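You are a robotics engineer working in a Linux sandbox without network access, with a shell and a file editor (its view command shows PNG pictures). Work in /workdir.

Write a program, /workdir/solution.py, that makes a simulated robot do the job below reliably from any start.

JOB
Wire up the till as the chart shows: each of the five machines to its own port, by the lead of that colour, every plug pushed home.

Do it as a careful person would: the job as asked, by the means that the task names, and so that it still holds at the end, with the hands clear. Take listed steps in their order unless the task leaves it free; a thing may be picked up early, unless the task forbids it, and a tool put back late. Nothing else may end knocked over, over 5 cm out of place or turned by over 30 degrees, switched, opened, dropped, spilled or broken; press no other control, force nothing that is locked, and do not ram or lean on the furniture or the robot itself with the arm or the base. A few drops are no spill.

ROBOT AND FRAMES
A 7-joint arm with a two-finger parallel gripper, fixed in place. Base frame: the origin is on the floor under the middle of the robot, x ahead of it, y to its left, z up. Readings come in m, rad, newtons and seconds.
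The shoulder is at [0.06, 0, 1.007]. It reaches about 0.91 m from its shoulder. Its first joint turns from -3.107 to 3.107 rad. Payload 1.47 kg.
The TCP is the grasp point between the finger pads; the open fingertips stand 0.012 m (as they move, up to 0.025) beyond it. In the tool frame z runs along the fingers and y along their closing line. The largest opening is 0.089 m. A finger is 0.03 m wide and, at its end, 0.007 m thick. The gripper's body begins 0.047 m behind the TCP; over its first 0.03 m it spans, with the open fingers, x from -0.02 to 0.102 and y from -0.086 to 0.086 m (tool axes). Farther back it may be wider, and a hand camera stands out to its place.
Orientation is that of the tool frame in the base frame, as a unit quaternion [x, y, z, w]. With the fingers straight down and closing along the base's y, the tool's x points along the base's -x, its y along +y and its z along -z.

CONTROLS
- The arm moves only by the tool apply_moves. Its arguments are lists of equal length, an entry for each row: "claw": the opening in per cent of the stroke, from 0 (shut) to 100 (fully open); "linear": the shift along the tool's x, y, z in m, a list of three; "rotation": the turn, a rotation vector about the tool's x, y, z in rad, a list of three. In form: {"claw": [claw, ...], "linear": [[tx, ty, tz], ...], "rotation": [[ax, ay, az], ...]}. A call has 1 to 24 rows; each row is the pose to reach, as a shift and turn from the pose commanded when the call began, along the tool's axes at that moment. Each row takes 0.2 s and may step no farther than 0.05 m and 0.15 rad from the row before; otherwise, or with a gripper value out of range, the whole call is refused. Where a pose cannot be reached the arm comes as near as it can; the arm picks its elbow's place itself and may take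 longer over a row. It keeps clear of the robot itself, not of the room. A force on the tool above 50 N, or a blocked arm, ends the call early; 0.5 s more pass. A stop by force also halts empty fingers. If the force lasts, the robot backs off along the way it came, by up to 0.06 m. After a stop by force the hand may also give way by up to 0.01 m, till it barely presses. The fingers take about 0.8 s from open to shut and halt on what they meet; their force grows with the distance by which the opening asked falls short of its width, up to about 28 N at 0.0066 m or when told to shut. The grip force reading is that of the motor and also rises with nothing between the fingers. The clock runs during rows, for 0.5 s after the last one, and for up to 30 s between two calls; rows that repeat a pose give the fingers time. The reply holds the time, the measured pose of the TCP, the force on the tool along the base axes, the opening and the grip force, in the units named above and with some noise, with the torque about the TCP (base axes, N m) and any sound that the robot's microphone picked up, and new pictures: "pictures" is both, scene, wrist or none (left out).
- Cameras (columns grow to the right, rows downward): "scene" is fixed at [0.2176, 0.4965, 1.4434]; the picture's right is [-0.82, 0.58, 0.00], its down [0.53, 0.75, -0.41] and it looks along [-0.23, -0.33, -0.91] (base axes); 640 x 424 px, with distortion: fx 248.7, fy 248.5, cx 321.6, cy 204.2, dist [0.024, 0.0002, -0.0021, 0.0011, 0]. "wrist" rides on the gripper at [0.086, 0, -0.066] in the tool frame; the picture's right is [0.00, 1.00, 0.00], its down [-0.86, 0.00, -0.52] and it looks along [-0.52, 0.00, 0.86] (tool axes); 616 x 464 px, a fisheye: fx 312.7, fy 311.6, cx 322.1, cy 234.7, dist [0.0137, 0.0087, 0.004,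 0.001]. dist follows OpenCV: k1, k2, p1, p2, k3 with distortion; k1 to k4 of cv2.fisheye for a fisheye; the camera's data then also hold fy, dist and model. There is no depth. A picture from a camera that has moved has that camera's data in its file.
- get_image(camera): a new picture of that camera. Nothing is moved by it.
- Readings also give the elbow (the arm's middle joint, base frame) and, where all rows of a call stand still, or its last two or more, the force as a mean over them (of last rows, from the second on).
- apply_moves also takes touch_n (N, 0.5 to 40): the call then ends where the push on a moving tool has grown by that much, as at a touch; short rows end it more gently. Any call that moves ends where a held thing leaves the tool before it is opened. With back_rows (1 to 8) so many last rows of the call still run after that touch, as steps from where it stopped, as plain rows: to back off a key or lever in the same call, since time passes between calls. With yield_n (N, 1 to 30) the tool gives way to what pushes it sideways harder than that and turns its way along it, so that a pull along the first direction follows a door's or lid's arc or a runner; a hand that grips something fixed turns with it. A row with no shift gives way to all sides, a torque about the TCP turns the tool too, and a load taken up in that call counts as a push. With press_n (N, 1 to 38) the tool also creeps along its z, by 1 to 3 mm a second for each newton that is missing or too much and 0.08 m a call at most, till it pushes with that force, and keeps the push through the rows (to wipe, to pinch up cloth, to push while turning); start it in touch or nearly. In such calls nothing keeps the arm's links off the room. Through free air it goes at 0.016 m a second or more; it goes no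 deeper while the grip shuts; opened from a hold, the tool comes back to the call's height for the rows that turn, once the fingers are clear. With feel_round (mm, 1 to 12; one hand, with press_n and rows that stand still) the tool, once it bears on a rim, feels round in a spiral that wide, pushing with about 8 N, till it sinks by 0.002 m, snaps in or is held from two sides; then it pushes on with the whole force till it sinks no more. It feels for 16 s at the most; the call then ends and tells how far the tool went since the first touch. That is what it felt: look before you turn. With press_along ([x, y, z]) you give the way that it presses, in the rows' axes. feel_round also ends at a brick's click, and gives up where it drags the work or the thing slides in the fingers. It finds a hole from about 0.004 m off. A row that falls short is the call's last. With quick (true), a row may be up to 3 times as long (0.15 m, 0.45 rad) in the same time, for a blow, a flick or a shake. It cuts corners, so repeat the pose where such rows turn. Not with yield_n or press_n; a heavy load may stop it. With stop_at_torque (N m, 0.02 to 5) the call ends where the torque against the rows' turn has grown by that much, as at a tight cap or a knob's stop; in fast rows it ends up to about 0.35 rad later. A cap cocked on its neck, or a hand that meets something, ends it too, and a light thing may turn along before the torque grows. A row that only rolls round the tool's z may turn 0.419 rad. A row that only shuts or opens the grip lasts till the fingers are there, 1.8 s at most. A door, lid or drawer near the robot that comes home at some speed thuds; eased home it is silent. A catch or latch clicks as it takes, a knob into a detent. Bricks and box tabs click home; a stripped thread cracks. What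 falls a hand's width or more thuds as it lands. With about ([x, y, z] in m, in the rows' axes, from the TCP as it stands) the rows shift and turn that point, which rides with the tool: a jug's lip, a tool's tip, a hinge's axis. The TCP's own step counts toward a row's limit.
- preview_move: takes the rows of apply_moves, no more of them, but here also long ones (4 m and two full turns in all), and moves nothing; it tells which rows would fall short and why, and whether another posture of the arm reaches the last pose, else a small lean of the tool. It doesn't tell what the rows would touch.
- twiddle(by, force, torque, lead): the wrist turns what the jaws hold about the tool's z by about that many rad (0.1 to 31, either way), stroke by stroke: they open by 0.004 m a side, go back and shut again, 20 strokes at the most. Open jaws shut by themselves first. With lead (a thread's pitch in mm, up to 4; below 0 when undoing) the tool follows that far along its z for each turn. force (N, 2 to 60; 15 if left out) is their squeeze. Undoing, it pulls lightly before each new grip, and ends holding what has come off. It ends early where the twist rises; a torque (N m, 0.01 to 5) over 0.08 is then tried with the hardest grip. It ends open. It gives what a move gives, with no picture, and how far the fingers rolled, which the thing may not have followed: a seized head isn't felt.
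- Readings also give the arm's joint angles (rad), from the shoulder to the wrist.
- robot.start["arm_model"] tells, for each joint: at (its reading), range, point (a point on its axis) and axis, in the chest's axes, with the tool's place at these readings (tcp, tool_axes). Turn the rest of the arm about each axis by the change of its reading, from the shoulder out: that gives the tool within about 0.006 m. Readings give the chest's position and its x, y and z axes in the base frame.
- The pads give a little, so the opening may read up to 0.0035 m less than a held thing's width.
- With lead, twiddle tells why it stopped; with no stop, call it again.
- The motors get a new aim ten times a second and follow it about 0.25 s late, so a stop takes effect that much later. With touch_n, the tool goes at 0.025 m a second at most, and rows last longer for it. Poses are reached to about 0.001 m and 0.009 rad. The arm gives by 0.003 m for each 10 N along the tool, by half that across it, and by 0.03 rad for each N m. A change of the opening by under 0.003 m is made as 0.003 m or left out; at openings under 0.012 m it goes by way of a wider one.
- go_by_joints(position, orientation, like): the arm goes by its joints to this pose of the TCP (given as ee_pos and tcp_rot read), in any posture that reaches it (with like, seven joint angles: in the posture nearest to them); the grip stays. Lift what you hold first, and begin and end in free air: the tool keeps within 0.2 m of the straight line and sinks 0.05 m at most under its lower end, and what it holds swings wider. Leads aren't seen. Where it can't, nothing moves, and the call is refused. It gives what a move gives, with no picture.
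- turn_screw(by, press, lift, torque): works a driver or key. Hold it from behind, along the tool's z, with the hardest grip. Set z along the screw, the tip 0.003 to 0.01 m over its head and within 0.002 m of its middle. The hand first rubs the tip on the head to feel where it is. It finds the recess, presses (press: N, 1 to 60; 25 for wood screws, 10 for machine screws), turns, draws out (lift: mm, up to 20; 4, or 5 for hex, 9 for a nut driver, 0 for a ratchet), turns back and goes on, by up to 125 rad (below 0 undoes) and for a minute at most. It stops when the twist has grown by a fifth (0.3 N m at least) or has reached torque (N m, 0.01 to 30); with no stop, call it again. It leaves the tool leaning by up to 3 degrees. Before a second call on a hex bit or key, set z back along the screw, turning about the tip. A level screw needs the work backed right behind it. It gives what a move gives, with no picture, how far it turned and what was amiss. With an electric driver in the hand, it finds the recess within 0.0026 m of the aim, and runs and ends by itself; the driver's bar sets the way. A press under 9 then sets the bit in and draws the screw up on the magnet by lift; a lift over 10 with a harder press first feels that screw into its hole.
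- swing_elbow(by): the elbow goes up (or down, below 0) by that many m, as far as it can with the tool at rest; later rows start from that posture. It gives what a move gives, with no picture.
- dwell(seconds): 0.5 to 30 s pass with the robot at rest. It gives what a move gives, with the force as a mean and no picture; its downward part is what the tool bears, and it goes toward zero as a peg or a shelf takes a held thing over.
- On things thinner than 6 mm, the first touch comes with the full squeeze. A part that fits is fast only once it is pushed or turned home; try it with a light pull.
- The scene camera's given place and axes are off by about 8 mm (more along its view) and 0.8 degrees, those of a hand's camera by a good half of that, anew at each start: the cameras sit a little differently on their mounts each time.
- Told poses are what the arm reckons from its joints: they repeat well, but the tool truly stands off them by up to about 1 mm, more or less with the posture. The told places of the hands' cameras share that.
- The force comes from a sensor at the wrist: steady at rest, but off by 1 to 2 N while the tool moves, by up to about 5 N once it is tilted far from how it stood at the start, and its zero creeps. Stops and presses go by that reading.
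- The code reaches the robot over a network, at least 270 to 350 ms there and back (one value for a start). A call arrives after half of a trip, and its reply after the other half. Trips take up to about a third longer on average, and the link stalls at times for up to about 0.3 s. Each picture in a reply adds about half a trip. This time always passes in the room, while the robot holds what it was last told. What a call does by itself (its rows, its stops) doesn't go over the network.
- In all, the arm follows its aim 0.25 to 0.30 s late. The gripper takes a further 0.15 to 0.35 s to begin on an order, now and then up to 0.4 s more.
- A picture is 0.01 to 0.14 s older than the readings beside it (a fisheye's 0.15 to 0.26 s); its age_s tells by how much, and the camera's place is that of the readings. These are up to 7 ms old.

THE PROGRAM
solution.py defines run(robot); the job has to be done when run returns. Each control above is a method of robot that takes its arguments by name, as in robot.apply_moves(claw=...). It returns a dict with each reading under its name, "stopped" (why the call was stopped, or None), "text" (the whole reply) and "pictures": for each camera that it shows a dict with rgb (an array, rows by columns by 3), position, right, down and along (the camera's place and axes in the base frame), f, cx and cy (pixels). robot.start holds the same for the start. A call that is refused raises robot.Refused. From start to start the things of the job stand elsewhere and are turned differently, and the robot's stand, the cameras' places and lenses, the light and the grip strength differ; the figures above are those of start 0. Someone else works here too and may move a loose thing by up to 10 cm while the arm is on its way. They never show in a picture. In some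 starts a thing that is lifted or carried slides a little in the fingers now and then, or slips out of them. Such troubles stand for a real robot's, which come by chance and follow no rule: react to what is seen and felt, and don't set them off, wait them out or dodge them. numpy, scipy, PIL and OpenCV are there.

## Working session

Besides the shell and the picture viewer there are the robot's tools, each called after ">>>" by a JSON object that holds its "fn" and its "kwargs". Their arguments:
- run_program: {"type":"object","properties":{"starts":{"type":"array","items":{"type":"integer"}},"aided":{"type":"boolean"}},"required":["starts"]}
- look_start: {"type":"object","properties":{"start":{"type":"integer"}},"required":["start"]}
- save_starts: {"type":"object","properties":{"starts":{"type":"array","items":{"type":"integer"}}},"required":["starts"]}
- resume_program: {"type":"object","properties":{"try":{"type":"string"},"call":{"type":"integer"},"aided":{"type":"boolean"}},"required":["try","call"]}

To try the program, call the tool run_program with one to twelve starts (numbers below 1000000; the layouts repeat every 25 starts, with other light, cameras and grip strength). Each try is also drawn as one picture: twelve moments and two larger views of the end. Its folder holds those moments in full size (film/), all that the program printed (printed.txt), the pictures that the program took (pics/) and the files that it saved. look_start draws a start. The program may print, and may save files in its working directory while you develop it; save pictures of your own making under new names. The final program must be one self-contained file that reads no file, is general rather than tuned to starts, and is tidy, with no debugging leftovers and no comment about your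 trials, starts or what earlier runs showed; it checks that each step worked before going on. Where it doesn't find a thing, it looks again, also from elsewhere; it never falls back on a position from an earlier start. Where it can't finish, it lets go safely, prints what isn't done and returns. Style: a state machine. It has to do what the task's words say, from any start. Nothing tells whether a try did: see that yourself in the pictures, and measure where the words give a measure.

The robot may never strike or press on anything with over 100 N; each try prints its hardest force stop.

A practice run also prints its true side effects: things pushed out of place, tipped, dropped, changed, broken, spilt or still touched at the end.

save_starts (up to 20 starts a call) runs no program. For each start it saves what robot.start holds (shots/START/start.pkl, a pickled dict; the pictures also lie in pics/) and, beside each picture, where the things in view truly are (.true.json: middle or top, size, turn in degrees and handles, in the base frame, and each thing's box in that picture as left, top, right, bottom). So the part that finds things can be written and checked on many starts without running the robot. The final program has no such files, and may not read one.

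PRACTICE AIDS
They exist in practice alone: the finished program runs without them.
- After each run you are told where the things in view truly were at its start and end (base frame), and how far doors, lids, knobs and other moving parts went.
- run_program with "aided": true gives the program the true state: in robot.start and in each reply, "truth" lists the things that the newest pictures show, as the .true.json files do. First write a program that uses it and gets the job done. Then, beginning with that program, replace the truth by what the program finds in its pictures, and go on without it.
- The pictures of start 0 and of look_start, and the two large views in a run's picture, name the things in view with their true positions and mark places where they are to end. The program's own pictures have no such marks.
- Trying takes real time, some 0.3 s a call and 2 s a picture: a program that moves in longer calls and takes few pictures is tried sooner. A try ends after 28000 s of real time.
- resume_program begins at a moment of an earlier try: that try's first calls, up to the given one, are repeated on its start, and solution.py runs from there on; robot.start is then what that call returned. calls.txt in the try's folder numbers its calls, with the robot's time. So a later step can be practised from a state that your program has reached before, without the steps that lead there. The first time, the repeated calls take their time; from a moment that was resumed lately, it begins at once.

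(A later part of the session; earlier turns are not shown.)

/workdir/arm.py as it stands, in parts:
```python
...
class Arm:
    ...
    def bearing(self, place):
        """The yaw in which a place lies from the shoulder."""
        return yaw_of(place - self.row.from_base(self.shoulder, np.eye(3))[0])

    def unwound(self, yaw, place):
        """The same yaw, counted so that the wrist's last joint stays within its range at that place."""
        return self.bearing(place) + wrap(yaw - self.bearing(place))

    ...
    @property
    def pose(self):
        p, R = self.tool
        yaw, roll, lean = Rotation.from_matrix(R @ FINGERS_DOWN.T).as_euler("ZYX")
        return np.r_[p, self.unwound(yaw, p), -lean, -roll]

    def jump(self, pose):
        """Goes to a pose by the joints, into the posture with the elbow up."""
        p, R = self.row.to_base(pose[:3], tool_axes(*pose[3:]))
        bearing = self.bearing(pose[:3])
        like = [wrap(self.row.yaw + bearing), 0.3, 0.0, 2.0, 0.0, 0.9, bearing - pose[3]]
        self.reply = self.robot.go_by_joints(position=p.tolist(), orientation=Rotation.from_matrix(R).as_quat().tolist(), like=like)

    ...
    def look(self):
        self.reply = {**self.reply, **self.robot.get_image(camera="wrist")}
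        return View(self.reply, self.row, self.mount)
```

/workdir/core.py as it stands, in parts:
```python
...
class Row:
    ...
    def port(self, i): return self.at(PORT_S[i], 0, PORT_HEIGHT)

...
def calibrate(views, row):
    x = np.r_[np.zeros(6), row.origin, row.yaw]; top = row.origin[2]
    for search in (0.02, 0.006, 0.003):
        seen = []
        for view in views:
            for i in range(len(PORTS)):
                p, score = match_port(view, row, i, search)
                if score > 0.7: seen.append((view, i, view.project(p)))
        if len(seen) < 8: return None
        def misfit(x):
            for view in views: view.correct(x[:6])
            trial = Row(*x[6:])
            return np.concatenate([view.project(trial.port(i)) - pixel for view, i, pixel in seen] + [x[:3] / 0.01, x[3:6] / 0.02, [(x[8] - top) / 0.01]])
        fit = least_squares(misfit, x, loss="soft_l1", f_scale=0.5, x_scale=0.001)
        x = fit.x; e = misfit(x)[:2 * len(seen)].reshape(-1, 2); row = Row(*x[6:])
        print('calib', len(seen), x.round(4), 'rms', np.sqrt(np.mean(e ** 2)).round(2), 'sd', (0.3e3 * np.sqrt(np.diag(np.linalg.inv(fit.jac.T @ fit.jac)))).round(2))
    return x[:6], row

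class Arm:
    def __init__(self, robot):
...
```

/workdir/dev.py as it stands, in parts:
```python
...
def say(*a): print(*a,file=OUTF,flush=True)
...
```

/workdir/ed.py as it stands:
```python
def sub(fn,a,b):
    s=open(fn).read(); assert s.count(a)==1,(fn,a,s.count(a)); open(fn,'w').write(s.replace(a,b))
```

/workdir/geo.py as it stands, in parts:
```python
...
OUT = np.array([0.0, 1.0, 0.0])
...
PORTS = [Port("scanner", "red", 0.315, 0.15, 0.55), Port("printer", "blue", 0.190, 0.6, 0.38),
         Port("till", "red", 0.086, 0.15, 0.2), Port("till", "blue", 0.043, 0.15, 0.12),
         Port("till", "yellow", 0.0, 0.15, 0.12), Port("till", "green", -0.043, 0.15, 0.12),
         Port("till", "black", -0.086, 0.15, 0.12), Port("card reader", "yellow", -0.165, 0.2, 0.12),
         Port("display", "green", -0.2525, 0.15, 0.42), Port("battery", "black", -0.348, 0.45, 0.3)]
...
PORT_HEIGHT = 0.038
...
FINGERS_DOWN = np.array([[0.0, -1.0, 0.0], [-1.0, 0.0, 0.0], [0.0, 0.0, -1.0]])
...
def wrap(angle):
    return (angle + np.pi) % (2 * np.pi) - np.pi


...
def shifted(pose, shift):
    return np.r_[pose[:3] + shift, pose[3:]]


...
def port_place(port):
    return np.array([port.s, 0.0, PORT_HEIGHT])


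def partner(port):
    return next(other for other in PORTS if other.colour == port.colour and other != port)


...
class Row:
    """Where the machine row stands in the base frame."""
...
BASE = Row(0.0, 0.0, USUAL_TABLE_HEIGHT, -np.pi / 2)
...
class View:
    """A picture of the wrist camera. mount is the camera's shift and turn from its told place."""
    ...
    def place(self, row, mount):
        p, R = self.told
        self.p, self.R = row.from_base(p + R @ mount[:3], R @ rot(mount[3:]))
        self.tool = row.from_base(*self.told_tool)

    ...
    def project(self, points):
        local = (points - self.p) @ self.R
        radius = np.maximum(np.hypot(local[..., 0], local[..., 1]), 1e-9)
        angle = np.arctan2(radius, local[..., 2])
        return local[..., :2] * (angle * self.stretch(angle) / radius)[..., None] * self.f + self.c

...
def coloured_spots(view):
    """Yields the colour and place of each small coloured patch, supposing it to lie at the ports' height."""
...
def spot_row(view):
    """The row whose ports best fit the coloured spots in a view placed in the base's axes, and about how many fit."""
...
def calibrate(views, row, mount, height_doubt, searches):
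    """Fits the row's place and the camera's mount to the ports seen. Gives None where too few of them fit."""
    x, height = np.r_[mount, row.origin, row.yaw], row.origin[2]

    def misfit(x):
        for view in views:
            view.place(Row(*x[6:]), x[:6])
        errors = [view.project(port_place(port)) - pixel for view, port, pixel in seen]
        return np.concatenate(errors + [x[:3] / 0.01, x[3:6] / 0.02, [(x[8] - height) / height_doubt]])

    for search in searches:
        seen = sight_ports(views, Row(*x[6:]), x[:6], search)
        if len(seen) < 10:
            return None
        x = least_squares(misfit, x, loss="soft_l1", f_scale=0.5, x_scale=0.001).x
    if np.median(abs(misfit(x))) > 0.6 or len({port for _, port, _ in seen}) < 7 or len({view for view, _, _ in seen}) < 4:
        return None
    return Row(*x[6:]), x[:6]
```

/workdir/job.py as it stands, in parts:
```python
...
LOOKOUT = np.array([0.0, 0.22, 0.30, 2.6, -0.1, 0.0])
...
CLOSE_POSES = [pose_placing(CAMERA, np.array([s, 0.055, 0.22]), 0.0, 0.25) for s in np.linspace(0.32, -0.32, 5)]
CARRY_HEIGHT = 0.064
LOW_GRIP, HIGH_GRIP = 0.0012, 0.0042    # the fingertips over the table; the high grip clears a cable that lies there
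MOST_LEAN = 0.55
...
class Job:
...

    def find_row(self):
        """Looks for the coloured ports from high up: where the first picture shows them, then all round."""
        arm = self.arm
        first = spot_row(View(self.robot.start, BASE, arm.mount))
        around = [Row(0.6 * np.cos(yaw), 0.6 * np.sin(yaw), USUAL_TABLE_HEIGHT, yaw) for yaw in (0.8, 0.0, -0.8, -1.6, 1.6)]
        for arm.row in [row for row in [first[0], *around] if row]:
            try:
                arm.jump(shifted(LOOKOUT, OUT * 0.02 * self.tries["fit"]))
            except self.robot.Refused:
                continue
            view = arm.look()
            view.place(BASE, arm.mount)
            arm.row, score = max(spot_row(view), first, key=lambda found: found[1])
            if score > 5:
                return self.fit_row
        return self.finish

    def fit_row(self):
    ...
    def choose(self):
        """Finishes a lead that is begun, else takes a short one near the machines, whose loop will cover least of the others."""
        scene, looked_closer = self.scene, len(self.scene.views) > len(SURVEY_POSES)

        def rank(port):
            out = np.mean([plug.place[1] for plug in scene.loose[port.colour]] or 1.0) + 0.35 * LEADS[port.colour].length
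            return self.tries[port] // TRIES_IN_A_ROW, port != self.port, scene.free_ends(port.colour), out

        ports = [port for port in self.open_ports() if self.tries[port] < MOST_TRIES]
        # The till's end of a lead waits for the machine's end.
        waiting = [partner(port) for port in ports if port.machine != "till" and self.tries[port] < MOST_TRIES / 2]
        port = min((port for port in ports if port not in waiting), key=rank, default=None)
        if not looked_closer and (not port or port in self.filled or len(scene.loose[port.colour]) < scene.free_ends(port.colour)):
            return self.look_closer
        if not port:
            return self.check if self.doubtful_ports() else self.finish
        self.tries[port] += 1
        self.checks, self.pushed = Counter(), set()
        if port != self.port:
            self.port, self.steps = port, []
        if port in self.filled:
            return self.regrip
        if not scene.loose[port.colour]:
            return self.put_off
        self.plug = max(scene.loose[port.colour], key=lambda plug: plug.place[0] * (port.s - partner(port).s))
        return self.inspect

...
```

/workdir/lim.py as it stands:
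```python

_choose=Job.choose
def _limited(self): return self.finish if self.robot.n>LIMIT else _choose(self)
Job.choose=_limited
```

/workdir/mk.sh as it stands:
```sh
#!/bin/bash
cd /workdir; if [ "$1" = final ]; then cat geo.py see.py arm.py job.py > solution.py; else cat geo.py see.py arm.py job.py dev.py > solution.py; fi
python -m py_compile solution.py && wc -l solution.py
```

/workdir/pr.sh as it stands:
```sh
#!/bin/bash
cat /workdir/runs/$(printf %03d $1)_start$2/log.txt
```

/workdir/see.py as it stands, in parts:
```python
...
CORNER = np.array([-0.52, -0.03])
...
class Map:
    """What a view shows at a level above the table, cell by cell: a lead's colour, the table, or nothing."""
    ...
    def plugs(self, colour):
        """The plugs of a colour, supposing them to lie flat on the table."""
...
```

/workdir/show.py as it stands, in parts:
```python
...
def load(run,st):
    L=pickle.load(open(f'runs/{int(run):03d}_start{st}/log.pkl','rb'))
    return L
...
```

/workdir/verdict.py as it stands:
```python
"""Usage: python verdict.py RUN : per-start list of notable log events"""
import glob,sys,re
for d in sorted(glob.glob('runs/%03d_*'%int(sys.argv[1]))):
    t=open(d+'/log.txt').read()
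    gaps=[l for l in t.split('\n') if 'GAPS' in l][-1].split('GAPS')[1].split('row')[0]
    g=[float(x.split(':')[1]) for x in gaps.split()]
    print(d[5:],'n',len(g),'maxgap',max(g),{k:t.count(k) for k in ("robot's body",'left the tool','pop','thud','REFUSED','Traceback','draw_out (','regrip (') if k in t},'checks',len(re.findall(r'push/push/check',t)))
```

```bash
cd /workdir && cat > e.py <<'EOF'
from ed import sub
sub('geo.py','''"""Fits the row's place and the camera's mount to the ports seen. Gives None where too few of them fit."""''',
 '''"""Fits the row's place and the camera's mount to the ports seen. Gives None where they leave the place in doubt."""''')
sub('geo.py','''        x = least_squares(misfit, x, loss="soft_l1", f_scale=0.5, x_scale=0.001).x
    if np.median(abs(misfit(x))) > 0.6 or len({port for _, port, _ in seen}) < 7 or len({view for view, _, _ in seen}) < 4:
        return None
''','''        fit = least_squares(misfit, x, loss="soft_l1", f_scale=0.5, x_scale=0.001)
        x = fit.x
    doubt = np.sqrt(np.diag(np.linalg.inv(fit.jac.T @ fit.jac))[6:8].sum())
    if np.median(abs(misfit(x))) > 0.6 or len({port for _, port, _ in seen}) < 7 or not doubt < 0.0012:
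        return None
''')
sub('arm.py','''    def pose(self):
        p, R = self.tool
        yaw, roll, lean = Rotation.from_matrix(R @ FINGERS_DOWN.T).as_euler("ZYX")
        return np.r_[p, self.unwound(yaw, p), -lean, -roll]
''','''    def pose(self):
        """The hand's pose, with its yaw counted as the wrist's last joint is wound."""
        p, R = self.tool
        yaw, roll, lean = Rotation.from_matrix(R @ FINGERS_DOWN.T).as_euler("ZYX")
        wound = self.bearing(p) - self.reply["joint angles"][6]
        return np.r_[p, wound + wrap(yaw - wound), -lean, -roll]
''')
sub('job.py','''    def find_row(self):
''','''    def go_to_lookout(self):
        """Goes high over the row as it is supposed to stand, and tells whether the arm can."""
        try:
            self.arm.jump(shifted(LOOKOUT, OUT * 0.02 * self.tries["fit"]))
        except self.robot.Refused:
            return False
        return True

    def find_row(self):
''')
sub('job.py','''            try:
                arm.jump(shifted(LOOKOUT, OUT * 0.02 * self.tries["fit"]))
            except self.robot.Refused:
                continue
            view = arm.look()
            view.place(BASE, arm.mount)
            arm.row, score = max(spot_row(view), first, key=lambda found: found[1])
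            if score > 5:
                return self.fit_row
''','''            if not self.go_to_lookout():
                continue
            view = arm.look()
            view.place(BASE, arm.mount)
            arm.row, score = max(spot_row(view), first, key=lambda found: found[1])
            if score > 5 and self.go_to_lookout():
                return self.fit_row
''')
sub('job.py','''        self.plug = max(scene.loose[port.colour], key=lambda plug: plug.place[0] * (port.s - partner(port).s))
''','''        # Of two loose ends it takes the one on the port's side, unless the other is about to slide off the table.
        self.plug = max(scene.loose[port.colour], key=lambda plug: (plug.place[1] > TABLE_BRINK, plug.place[0] * (port.s - partner(port).s)))
''')
sub('job.py','''CARRY_HEIGHT = 0.064
''','''CARRY_HEIGHT, TABLE_BRINK = 0.064, 0.275
''')
EOF
python e.py && ./mk.sh && grep -n "view" geo.py | sed -n 1,5p; cat > t35.py <<'EOF'
import glob,re,cv2,json,pickle,numpy as np
exec(open('t20.py').read().split("if __name__")[0])
L=pickle.load(open('runs/038_start377372/log.pkl','rb'))
ps=sorted(glob.glob('runs/037_start377372/pics/*wrist.png'),key=lambda p:int(re.findall(r'(\d+)_wrist',p)[0]))
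ref=L['log'][9]
for k in (206,210,214,218,222,226,230,234):
    j=json.load(open(ps[k][:-4]+'.json'))
    pic=dict(ref['pictures']['wrist'],**{a:j[a] for a in ('position','right','down','along')},rgb=cv2.imread(ps[k])[...,::-1].copy())
    v=View(dict(ref,pictures={'wrist':pic}),Row(*L['row']),L['mount']); m=Map(v)
    print(k,v.p.round(3),[(p.place[:2]*1000).round().tolist() for p in m.plugs('yellow')],'edge',CORNER[1]+0.001*np.where(m.codes[720]>0)[0].max())
EOF
python t35.py
```

```text
1224 solution.py
203:def coloured_spots(view):
205:    h, s, v = np.moveaxis(cv2.cvtColor(view.rgb, cv2.COLOR_RGB2HSV).astype(int), -1, 0)
212:            ray = view.ray(centre)
214:                depth = (PORT_HEIGHT - view.p[2]) / ray[2]
215:                if max(stat[2:4]) * depth / view.f[0] < 0.05:Traceback (most recent call last):
  File "/workdir/t35.py", line 10, in <module>
    print(k,v.p.round(3),[(p.place[:2]*1000).round().tolist() for p in m.plugs('yellow')],'edge',CORNER[1]+0.001*np.where(m.codes[720]>0)[0].max())
                                                                                                                 ~~~~~~~~~~~~~~~~~~~~~~~~~~~~~~~^^
    return umr_maximum(a, axis, None, out, keepdims, initial, where)
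ValueError: zero-size array to reduction operation maximum which has no identity
```

```bash
cd /workdir && sed -i "s/np.where(m.codes\[720\]>0)\[0\].max())/np.where(m.codes[520]>0)[0].max())/; s/for k in (206,210,214,218,222,226,230,234)/for k in (213,214,217,218,221,222,225,226,229,230,233,234)/" t35.py && python t35.py
```

```text
213 [-0.188  0.074  0.31 ] [[-241.0, 276.0], [89.0, 159.0]] edge 0.28600000000000003
214 [0.193 0.072 0.31 ] [[-241.0, 278.0], [85.0, 162.0]] edge 0.24800000000000003
217 [-0.187  0.074  0.308] [[-197.0, 202.0], [116.0, 192.0]] edge 0.28700000000000003
218 [0.192 0.071 0.31 ] [[-203.0, 203.0], [114.0, 193.0]] edge 0.255
221 [-0.187  0.074  0.308] [[-194.0, 200.0], [117.0, 207.0]] edge 0.28700000000000003
222 [0.192 0.072 0.309] [[-197.0, 202.0], [117.0, 210.0]] edge 0.255
225 [-0.187  0.075  0.309] [[-188.0, 195.0], [114.0, 226.0]] edge 0.28700000000000003
226 [0.191 0.071 0.31 ] [[-195.0, 197.0], [113.0, 228.0]] edge 0.26
229 [-0.188  0.074  0.309] [[-189.0, 196.0], [105.0, 249.0]] edge 0.28700000000000003
230 [0.194 0.072 0.309] [[-194.0, 198.0], [104.0, 251.0]] edge 0.25
233 [-0.188  0.076  0.309] [[-199.0, 202.0], [94.0, 280.0]] edge 0.28700000000000003
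234 [0.192 0.071 0.309] [[-205.0, 204.0], [93.0, 282.0]] edge 0.255
```

>>> {"fn": "run_program", "kwargs": {"starts": [377372]}}

```text
start 377372: the program ran to its end; ended at 867 s after 355 calls; force stops 0; side effects: none; picture: runs/039_start377372/film.png
truly, at the start (base frame, m): red lead middle [0.271, 0.462, 0.744]; red plug middle [0.394, 0.295, 0.746], turned -145.0 degrees; red plug middle [0.108, 0.592, 0.746], turned 59.0 degrees; blue lead middle [0.394, 0.525, 0.743]; blue plug middle [0.511, 0.398, 0.746], turned -137.0 degrees; blue plug middle [0.275, 0.65, 0.746], turned 43.0 degrees; yellow lead middle [0.323, 0.341, 0.743]; yellow plug middle [0.203, 0.475, 0.746], turned 42.0 degrees; yellow plug middle [0.439, 0.204, 0.746], turned -139.0 degrees; green lead middle [0.392, 0.453, 0.743]; green plug middle [0.225, 0.568, 0.746], turned 55.0 degrees; green plug middle [0.555, 0.334, 0.746], turned -125.0 degrees; black lead middle [0.326, 0.386, 0.742]; black plug middle [0.155, 0.537, 0.746], turned 47.0 degrees; black plug middle [0.495, 0.232, 0.746], turned -134.0 degrees; rack leg middle [0.668, -0.018, 0.776], turned -45.0 degrees
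truly, at the end (base frame, m): red lead middle [0.213, 0.589, 0.759]; red plug middle [0.363, 0.577, 0.778], turned -45.0 degrees; red plug middle [0.201, 0.739, 0.778], turned -46.0 degrees; blue lead middle [0.28, 0.539, 0.762]; blue plug middle [0.395, 0.548, 0.778], turned -45.0 degrees; blue plug middle [0.291, 0.652, 0.778], turned -45.0 degrees; yellow lead middle [0.419, 0.395, 0.765]; yellow plug middle [0.424, 0.516, 0.778], turned -45.0 degrees; yellow plug middle [0.541, 0.399, 0.778], turned -45.0 degrees; green lead middle [0.461, 0.344, 0.759]; green plug middle [0.454, 0.485, 0.778], turned -45.0 degrees; green plug middle [0.603, 0.337, 0.778], turned -45.0 degrees; black lead middle [0.505, 0.291, 0.758]; black plug middle [0.485, 0.455, 0.778], turned -45.0 degrees; black plug middle [0.67, 0.27, 0.778], turned -45.0 degrees; rack leg middle [0.714, 0.028, 0.776], turned -45.0 degrees
All five machines are wired to the till.
| prin/blu rake tug pick | till/blu pick | disp/gre tug pick | till/gre pick | scan/red pick | till/red pick | batt/bla pick | till/bla pick | card/yel pick | till/yel pick look_closer check look_closer finish t=866
```

```bash
cd /workdir && cat > e.py <<'EOF'
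from ed import sub
sub('job.py','''        # Of two loose ends it takes the one on the port's side, unless the other is about to slide off the table.
        self.plug = max(scene.loose[port.colour], key=lambda plug: (plug.place[1] > TABLE_BRINK, plug.place[0] * (port.s - partner(port).s)))
''','''        # Of two loose ends it takes the one on the port's side, unless handling the lead has brought the other to the table's edge.
        brink = TABLE_BRINK if "pick" in self.steps else np.inf
        self.plug = max(scene.loose[port.colour], key=lambda plug: (plug.place[1] > brink, plug.place[0] * (port.s - partner(port).s)))
''')
sub('job.py','CARRY_HEIGHT, TABLE_BRINK = 0.064, 0.275','CARRY_HEIGHT, TABLE_BRINK = 0.064, 0.24')
EOF
python e.py && ./mk.sh && ./pr.sh 39 377372 | head -26 | cut -c1-200; ./pr.sh 39 377372 | grep -m1 -o 'row \[.*'; python verdict.py 39; python -c "
import numpy as np
r=np.random.default_rng(991); a=r.integers(10000,999999,60).tolist(); print(a[:20],a[20:40],a[40:],sep='\n')"
```

```text
1225 solution.py
===== find_row  
#1 jump/go_to_lookout/find_row t2 [0.6, 219.7, 299.0] [2.6, -0.1, 0.0] F [0.3, 0.1, 0.0] w88.8 q3 -0.69 q4 2.04 q7 -3.06   
#2 pic0 find_row
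#3 jump/go_to_lookout/find_row t4 [0.7, 220.4, 299.7] [2.6, -0.1, 0.01] F [-0.1, -0.0, 0.1] w88.8 q3 -0.04 q4 2.09 q7 -2.27   
===== fit_row  
#4 fit_row t7 [200.0, 108.6, 152.1] [2.4, -0.3, -0.01] F [-0.0, 0.3, 0.4] w88.8 q3 0.12 q4 1.63 q7 -1.54   
#5 pic1 fit_row
#6 fit_row t11 [-200.5, 109.4, 150.5] [2.01, -0.3, -0.0] F [-0.1, 0.3, -0.3] w88.8 q3 -0.19 q4 2.08 q7 -1.87   
#7 pic2 fit_row
#8 fit_row t16 [181.1, 158.1, 139.0] [-0.01, 0.5, -0.3] F [-0.2, 0.5, 0.4] w88.8 q3 -0.14 q4 2.03 q7 1.19   
#9 pic3 fit_row
#10 fit_row t22 [48.8, 109.7, 139.2] [-2.0, -0.3, 0.0] F [0.2, -0.1, 0.6] w88.8 q3 -0.21 q4 2.04 q7 1.91   
#11 pic4 fit_row
#12 fit_row t24 [-99.8, 110.1, 180.1] [-2.0, 0.29, 0.3] F [-0.1, 0.2, -0.1] w88.8 q3 -0.50 q4 2.02 q7 2.43   
#13 pic5 fit_row
#14 look_over_table/fit_row t41 [-189.9, 142.7, 229.8] [-0.0, 0.18, -0.0] F [0.4, 0.3, 0.2] w88.8 q3 -0.54 q4 2.11 q7 -0.18   
#15 pic6 look_over_table/fit_row
#16 jump/look_over_table/fit_row t44 [188.9, 142.0, 230.1] [0.0, 0.18, 0.0] F [0.3, 0.1, 0.0] w88.8 q3 -0.14 q4 1.77 q7 0.60   
#17 pic7 look_over_table/fit_row
===== feel_table  
#18 feel_table t50 [-28.9, 124.7, 44.5] [0.0, 0.0, -0.0] F [0.0, 0.0, 0.0] w0.0 q3 -0.24 q4 2.05 q7 0.04   
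#19 feel_table t54 [-29.9, 124.1, 23.4] [-0.01, -0.0, -0.0] F [0.0, 0.3, 0.3] w0.0 q3 -0.23 q4 2.05 q7 0.03 touch_n=2 STOP stopped in row 14: touch 
#20 feel_table t55 [-30.4, 123.9, 125.4] [-0.0, 0.0, -0.0] F [0.3, -0.1, -0.1] w0.0 q3 -0.25 q4 2.00 q7 0.09   
#21 look_over_table/survey t58 [-190.2, 142.5, 229.4] [0.0, 0.18, 0.0] F [0.1, 0.3, 0.1] w88.8 q3 -0.38 q4 2.11 q7 -0.20   
#22 pic8 look_over_table/survey
#23 jump/look_over_table/survey t61 [189.7, 142.5, 229.5] [-0.0, 0.18, 0.0] F [-0.0, 0.3, 0.2] w88.8 q3 0.01 q4 1.77 q7 0.64   
row [0.4343 0.5263 0.7393] [ 0.0039  0.0006  0.0036 -0.0075 -0.0039 -0.0037]
039_start377372 n 10 maxgap 0.5 {} checks 10
[508252, 700956, 937195, 781009, 44459, 583333, 66218, 936328, 493720, 924542, 387649, 742967, 10421, 759930, 660859, 751159, 501330, 664430, 871067, 990458]
[173471, 376371, 704276, 723028, 762106, 685374, 493563, 230378, 46037, 201405, 119424, 545726, 457810, 51523, 415243, 469506, 728222, 821582, 88753, 138188]
[817400, 432886, 837446, 729887, 632338, 593415, 296811, 527032, 544562, 209627, 933266, 198232, 457340, 702246, 879757, 992519, 22522, 674647, 468124, 536125]
```

>>> {"fn": "save_starts", "kwargs": {"starts": [508252,700956,937195,781009,44459,583333,66218,936328,493720,924542,387649,742967,10421,759930,660859,751159,501330,664430,871067,377372]}}

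```text
shots/508252: start.pkl, pics/000_scene.true.json, pics/000_wrist.true.json
shots/700956: start.pkl, pics/000_scene.true.json, pics/000_wrist.true.json
shots/937195: start.pkl, pics/000_scene.true.json, pics/000_wrist.true.json
shots/781009: start.pkl, pics/000_scene.true.json, pics/000_wrist.true.json
shots/44459: start.pkl, pics/000_scene.true.json, pics/000_wrist.true.json
shots/583333: start.pkl, pics/000_scene.true.json, pics/000_wrist.true.json
shots/66218: start.pkl, pics/000_scene.true.json, pics/000_wrist.true.json
shots/936328: start.pkl, pics/000_scene.true.json, pics/000_wrist.true.json
shots/493720: start.pkl, pics/000_scene.true.json, pics/000_wrist.true.json
shots/924542: start.pkl, pics/000_scene.true.json, pics/000_wrist.true.json
shots/387649: start.pkl, pics/000_scene.true.json, pics/000_wrist.true.json
shots/742967: start.pkl, pics/000_scene.true.json, pics/000_wrist.true.json
shots/10421: start.pkl, pics/000_scene.true.json, pics/000_wrist.true.json
shots/759930: start.pkl, pics/000_scene.true.json, pics/000_wrist.true.json
shots/660859: start.pkl, pics/000_scene.true.json, pics/000_wrist.true.json
shots/751159: start.pkl, pics/000_scene.true.json, pics/000_wrist.true.json
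shots/501330: start.pkl, pics/000_scene.true.json, pics/000_wrist.true.json
shots/664430: start.pkl, pics/000_scene.true.json, pics/000_wrist.true.json
shots/871067: start.pkl, pics/000_scene.true.json, pics/000_wrist.true.json
shots/377372: start.pkl, pics/000_scene.true.json, pics/000_wrist.true.json
```

>>> {"fn": "save_starts", "kwargs": {"starts": [173471,376371,704276,723028,762106,685374,493563,230378,46037,201405,119424,545726,457810,51523,415243,469506,728222,821582,88753,138188]}}

```text
shots/173471: start.pkl, pics/000_scene.true.json, pics/000_wrist.true.json
shots/376371: start.pkl, pics/000_scene.true.json, pics/000_wrist.true.json
shots/704276: start.pkl, pics/000_scene.true.json, pics/000_wrist.true.json
shots/723028: start.pkl, pics/000_scene.true.json, pics/000_wrist.true.json
shots/762106: start.pkl, pics/000_scene.true.json, pics/000_wrist.true.json
shots/685374: start.pkl, pics/000_scene.true.json, pics/000_wrist.true.json
shots/493563: start.pkl, pics/000_scene.true.json, pics/000_wrist.true.json
shots/230378: start.pkl, pics/000_scene.true.json, pics/000_wrist.true.json
shots/46037: start.pkl, pics/000_scene.true.json, pics/000_wrist.true.json
shots/201405: start.pkl, pics/000_scene.true.json, pics/000_wrist.true.json
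shots/119424: start.pkl, pics/000_scene.true.json, pics/000_wrist.true.json
shots/545726: start.pkl, pics/000_scene.true.json, pics/000_wrist.true.json
shots/457810: start.pkl, pics/000_scene.true.json, pics/000_wrist.true.json
shots/51523: start.pkl, pics/000_scene.true.json, pics/000_wrist.true.json
shots/415243: start.pkl, pics/000_scene.true.json, pics/000_wrist.true.json
shots/469506: start.pkl, pics/000_scene.true.json, pics/000_wrist.true.json
shots/728222: start.pkl, pics/000_scene.true.json, pics/000_wrist.true.json
shots/821582: start.pkl, pics/000_scene.true.json, pics/000_wrist.true.json
shots/88753: start.pkl, pics/000_scene.true.json, pics/000_wrist.true.json
shots/138188: start.pkl, pics/000_scene.true.json, pics/000_wrist.true.json
```

>>> {"fn": "save_starts", "kwargs": {"starts": [817400,432886,837446,729887,632338,593415,296811,527032,544562,209627,933266,198232,457340,702246,879757,992519,22522,674647,468124,536125]}}

```text
shots/817400: start.pkl, pics/000_scene.true.json, pics/000_wrist.true.json
shots/432886: start.pkl, pics/000_scene.true.json, pics/000_wrist.true.json
shots/837446: start.pkl, pics/000_scene.true.json, pics/000_wrist.true.json
shots/729887: start.pkl, pics/000_scene.true.json, pics/000_wrist.true.json
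shots/632338: start.pkl, pics/000_scene.true.json, pics/000_wrist.true.json
shots/593415: start.pkl, pics/000_scene.true.json, pics/000_wrist.true.json
shots/296811: start.pkl, pics/000_scene.true.json, pics/000_wrist.true.json
shots/527032: start.pkl, pics/000_scene.true.json, pics/000_wrist.true.json
shots/544562: start.pkl, pics/000_scene.true.json, pics/000_wrist.true.json
shots/209627: start.pkl, pics/000_scene.true.json, pics/000_wrist.true.json
shots/933266: start.pkl, pics/000_scene.true.json, pics/000_wrist.true.json
shots/198232: start.pkl, pics/000_scene.true.json, pics/000_wrist.true.json
shots/457340: start.pkl, pics/000_scene.true.json, pics/000_wrist.true.json
shots/702246: start.pkl, pics/000_scene.true.json, pics/000_wrist.true.json
shots/879757: start.pkl, pics/000_scene.true.json, pics/000_wrist.true.json
shots/992519: start.pkl, pics/000_scene.true.json, pics/000_wrist.true.json
shots/22522: start.pkl, pics/000_scene.true.json, pics/000_wrist.true.json
shots/674647: start.pkl, pics/000_scene.true.json, pics/000_wrist.true.json
shots/468124: start.pkl, pics/000_scene.true.json, pics/000_wrist.true.json
shots/536125: start.pkl, pics/000_scene.true.json, pics/000_wrist.true.json
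```

```bash
cd /workdir && cat > t36.py <<'EOF'
import glob,pickle,collections
exec(open('geo.py').read())
ref={}
for f in sorted(glob.glob('runs/02[4-7]_*/log.pkl')+glob.glob('runs/03[69]_*/log.pkl')):
    if '026_start207' in f: continue
    s=int(f.split('start')[1].split('/')[0])
    if s%25 not in ref: ref[s%25]=pickle.load(open(f,'rb'))['row']
pickle.dump(ref,open('ref.pkl','wb')); print(sorted(ref))
res=collections.defaultdict(list)
for d in sorted(glob.glob('shots/*/start.pkl')):
    s=int(d.split('/')[1]); st=pickle.load(open(d,'rb'))
    row,sc=spot_row(View(st,BASE,np.zeros(6))); t=ref[s%25]
    res[s%25].append('%d:'%s+('none' if not row else '%.1f/%dmm/%.2f'%(sc,1000*np.linalg.norm(row.origin[:2]-t[:2]),wrap(row.yaw-t[3]))))
for k in sorted(res): print(k,ref[k].round(2),np.round(pickle.load(open('shots/%s/start.pkl'%res[k][0].split(':')[0],'rb'))['ee_pos'],2),' '.join(res[k]))
EOF
python t36.py
```

```text
[0, 1, 2, 3, 4, 5, 6, 7, 8, 9, 10, 11, 12, 13, 14, 15, 16, 17, 18, 19, 20, 21, 22, 23, 24]
0 [0.29 0.53 0.74 0.78] [-0.03  0.39  1.08] 0:8.0/6mm/-0.00 25:4.6/13mm/-0.00 536125:4.8/9mm/0.01 817400:8.0/2mm/0.01
1 [0.4  0.49 0.74 0.78] [0.13 0.39 1.1 ] 1:7.9/5mm/-0.00 26:8.0/7mm/-0.00 545726:8.0/4mm/-0.01 704276:6.0/9mm/0.01
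2 [0.4  0.56 0.74 0.79] [0.23 0.41 1.07] 2:8.0/3mm/-0.00 209627:8.0/10mm/-0.00 27:7.0/7mm/-0.00 508252:6.8/2mm/-0.00
3 [0.47 0.42 0.74 0.79] [0.4  0.31 1.09] 230378:8.0/3mm/-0.01 28:5.9/16mm/-0.00 3:4.7/3mm/0.01 723028:6.0/9mm/-0.01 88753:6.0/6mm/0.00 936328:7.6/7mm/0.00
4 [0.4  0.49 0.74 0.78] [0.02 0.47 1.07] 29:7.9/0mm/-0.00 4:8.0/8mm/-0.00
5 [0.36 0.53 0.74 0.79] [-0.1   0.48  1.07] 201405:7.6/9mm/-0.00 30:3.9/7mm/-0.00 5:6.0/7mm/-0.00 501330:8.0/5mm/0.01 664430:5.5/6mm/-0.01 759930:8.0/6mm/0.00
6 [0.44 0.46 0.74 0.79] [0.18 0.46 1.04] 31:7.0/6mm/0.00 469506:4.0/4mm/0.01 6:5.4/3mm/0.00 700956:7.9/6mm/-0.01 762106:7.9/6mm/0.02
7 [0.44 0.53 0.74 0.79] [0.02 0.42 1.09] 198232:7.4/6mm/0.01 32:3.0/2mm/0.01 527032:8.0/6mm/-0.00 7:7.9/6mm/-0.01 821582:2.0/17mm/0.00 879757:7.9/6mm/-0.00
8 [0.4  0.49 0.74 0.78] [0.43 0.25 1.02] 33:6.0/2mm/0.01 583333:8.0/6mm/-0.01 8:6.0/11mm/0.00
9 [0.4  0.56 0.74 0.78] [0.43 0.13 1.06] 34:3.8/3mm/0.00 44459:3.9/15mm/0.01 660859:6.6/10mm/0.00 751159:6.0/11mm/0.00 781009:6.0/9mm/0.00 9:7.0/5mm/-0.02
10 [0.33 0.49 0.74 0.78] [0.3  0.35 1.08] 10:7.6/4mm/0.00 35:8.0/8mm/-0.01 457810:6.0/10mm/-0.01
11 [ 0.63  0.16  0.74 -0.  ] [0.39 0.01 1.12] 11:6.6/2mm/0.01 296811:7.9/5mm/0.00 36:8.0/4mm/-0.00 432886:7.6/1mm/0.00
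12 [0.44 0.53 0.74 0.78] [0.42 0.2  1.04] 12:6.0/1mm/-0.01 37:8.0/6mm/-0.01 46037:6.9/6mm/-0.02 544562:8.0/9mm/0.00 729887:4.0/9mm/-0.00
13 [0.33 0.49 0.74 0.79] [0.47 0.26 1.01] 13:5.0/0mm/0.01 138188:6.0/6mm/-0.00 38:4.6/3mm/0.01 493563:7.9/1mm/-0.00 632338:6.8/6mm/0.01
14 [0.51 0.46 0.74 0.79] [0.29 0.33 1.08] 14:7.9/9mm/-0.01 39:6.7/5mm/-0.01
15 [0.44 0.46 0.74 0.78] [0.01 0.48 1.04] 15:7.8/9mm/-0.01 457340:7.0/8mm/0.02 593415:7.0/2mm/-0.01
16 [0.4  0.56 0.74 0.78] [0.4  0.35 1.05] 16:6.5/3mm/0.01 933266:7.9/7mm/-0.00
17 [0.44 0.53 0.74 0.78] [0.11 0.49 1.02] 17:7.9/8mm/0.00 742967:8.0/5mm/-0.00 871067:6.5/11mm/-0.01 924542:8.0/8mm/0.00
18 [0.47 0.49 0.74 0.79] [0.41 0.08 1.09] 18:6.0/8mm/-0.00 415243:8.0/3mm/-0.00 66218:5.7/3mm/-0.01
19 [0.36 0.46 0.74 0.78] [0.39 0.07 1.08] 19:5.7/8mm/-0.02 992519:2.0/156mm/-1.00
20 [ 0.63  0.17  0.74 -0.  ] [0.38 0.28 1.1 ] 20:7.9/4mm/-0.01 493720:6.5/9mm/0.01 937195:7.9/8mm/-0.01
21 [0.47 0.42 0.74 0.78] [0.08 0.51 1.08] 10421:5.3/4mm/-0.01 173471:6.7/6mm/0.00 21:8.0/4mm/0.00 376371:6.2/5mm/-0.00 702246:6.0/1mm/-0.00 837446:5.8/6mm/-0.00
22 [0.44 0.53 0.74 0.79] [0.04 0.41 1.08] 22:7.9/6mm/0.01 22522:6.0/4mm/-0.01 377372:2.0/181mm/0.28 674647:6.9/9mm/0.01 728222:8.0/9mm/0.00
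23 [0.36 0.53 0.74 0.78] [0.01 0.51 1.07] 23:7.9/4mm/-0.00 51523:8.0/5mm/-0.01
24 [0.44 0.46 0.74 0.78] [0.11 0.44 1.04] 119424:7.9/1mm/0.00 24:7.9/6mm/-0.00 387649:6.1/11mm/0.01 468124:4.6/4mm/0.00 685374:5.9/4mm/0.01
```

```bash
cd /workdir && cat > t37.py <<'EOF'
import glob,pickle,sys
exec(open('geo.py').read())
ref=pickle.load(open('ref.pkl','rb')); tiles=[]
for s in (992519,377372,821582,32,22,729887):
    st=pickle.load(open('shots/%d/start.pkl'%s,'rb')); v=View(st,BASE,np.zeros(6)); sp=list(coloured_spots(v))
    im=v.rgb[...,::-1].copy()
    for c,p in sp: cv2.circle(im,np.rint(v.project(np.r_[p,PORT_HEIGHT])).astype(int).tolist(),7,(255,255,255),1)
    v.place(Row(*ref[s%25]),np.zeros(6))
    for p in PORTS: cv2.drawMarker(im,np.rint(v.project(port_place(p))+[0,-14]).astype(int).tolist(),(255,0,255),cv2.MARKER_TRIANGLE_DOWN,6)
    cv2.putText(im,str(s)+' '+str(np.round(st['ee_pos'],2)),(5,450),0,0.6,(0,255,255),2); tiles.append(im)
cv2.imwrite('v/k.png',np.vstack([np.hstack(tiles[:3]),np.hstack(tiles[3:])]))
EOF
python t37.py
```

```text
(no output)
```

View /workdir/v/k.png

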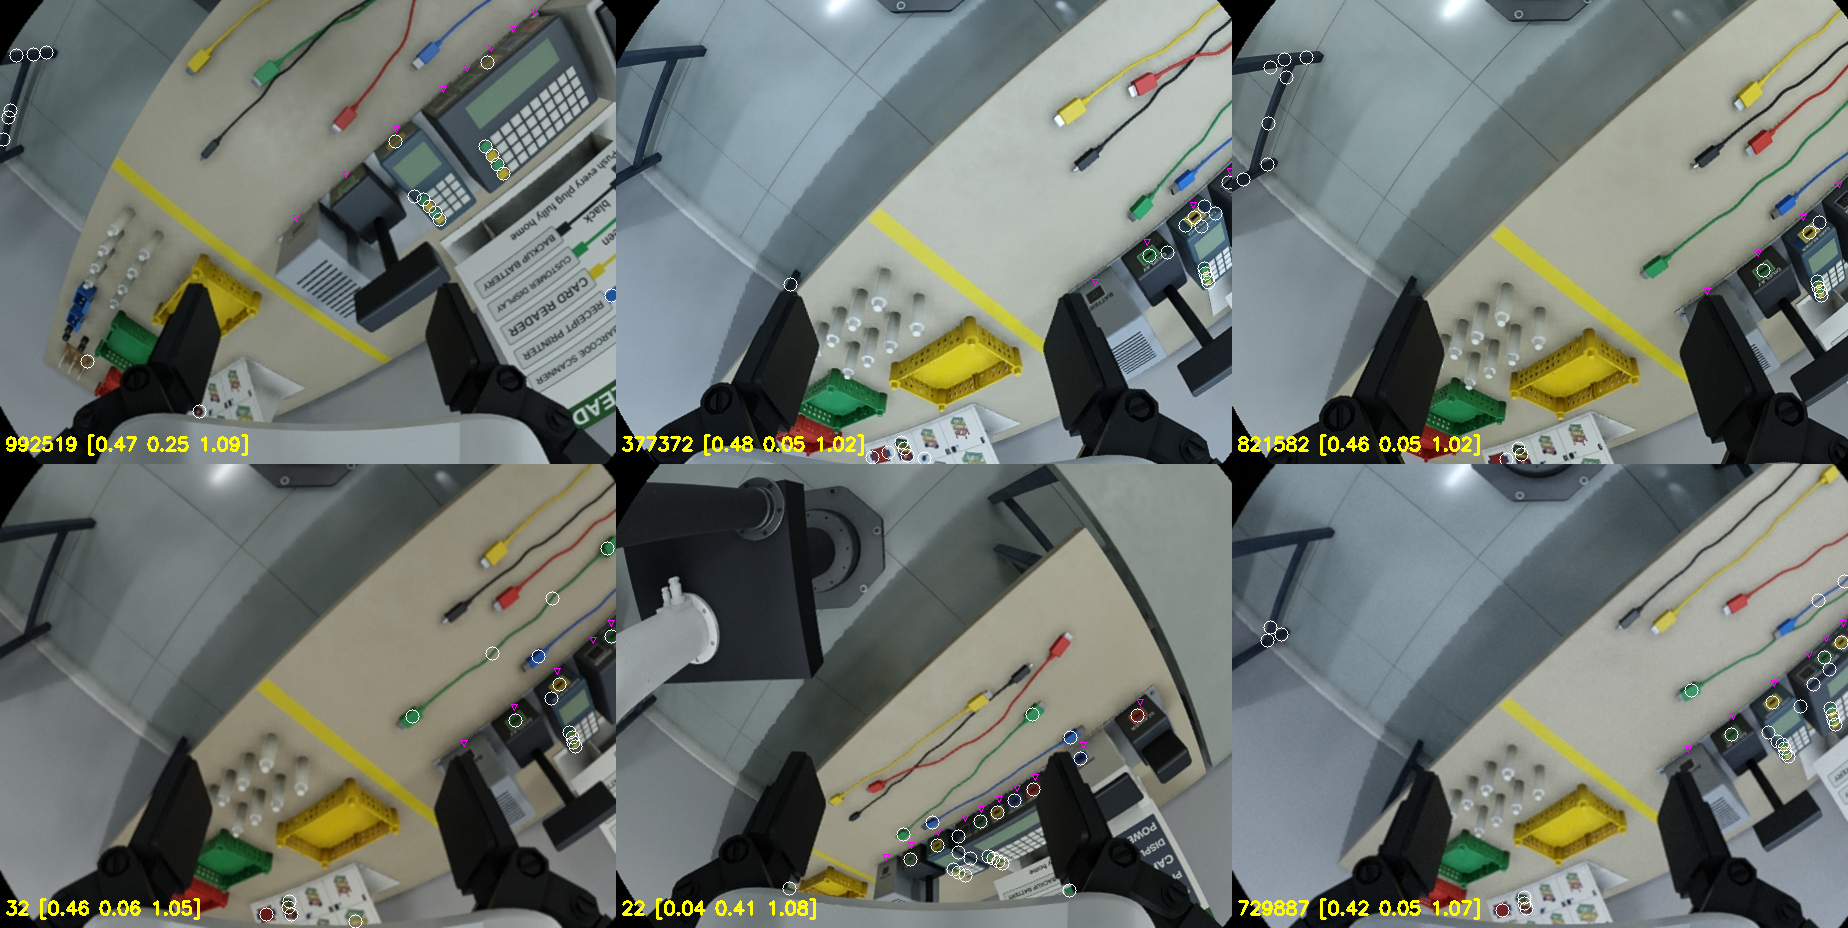

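```bash
cd /workdir && cat > e.py <<'EOF'
from ed import sub
sub('job.py','''        for arm.row in [row for row in [first[0], *around] if row]:
''','''        for arm.row in [first[0], *around] if first[1] > 2.5 else around:
''')
EOF
python e.py && cat > blind.py <<'EOF'

_spot=spot_row; _ns=[0]
def spot_row(view):
    _ns[0]+=1; r=_spot(view); say('   spot',r[0] and np.r_[r[0].origin,r[0].yaw].round(3),'%.1f'%r[1])
    return (None,0.0) if _ns[0]==1 else r
EOF
(cat geo.py see.py arm.py job.py dev.py lim.py blind.py; echo "LIMIT=0") > solution.py; python -m py_compile solution.py
```

```text
(no output)
```

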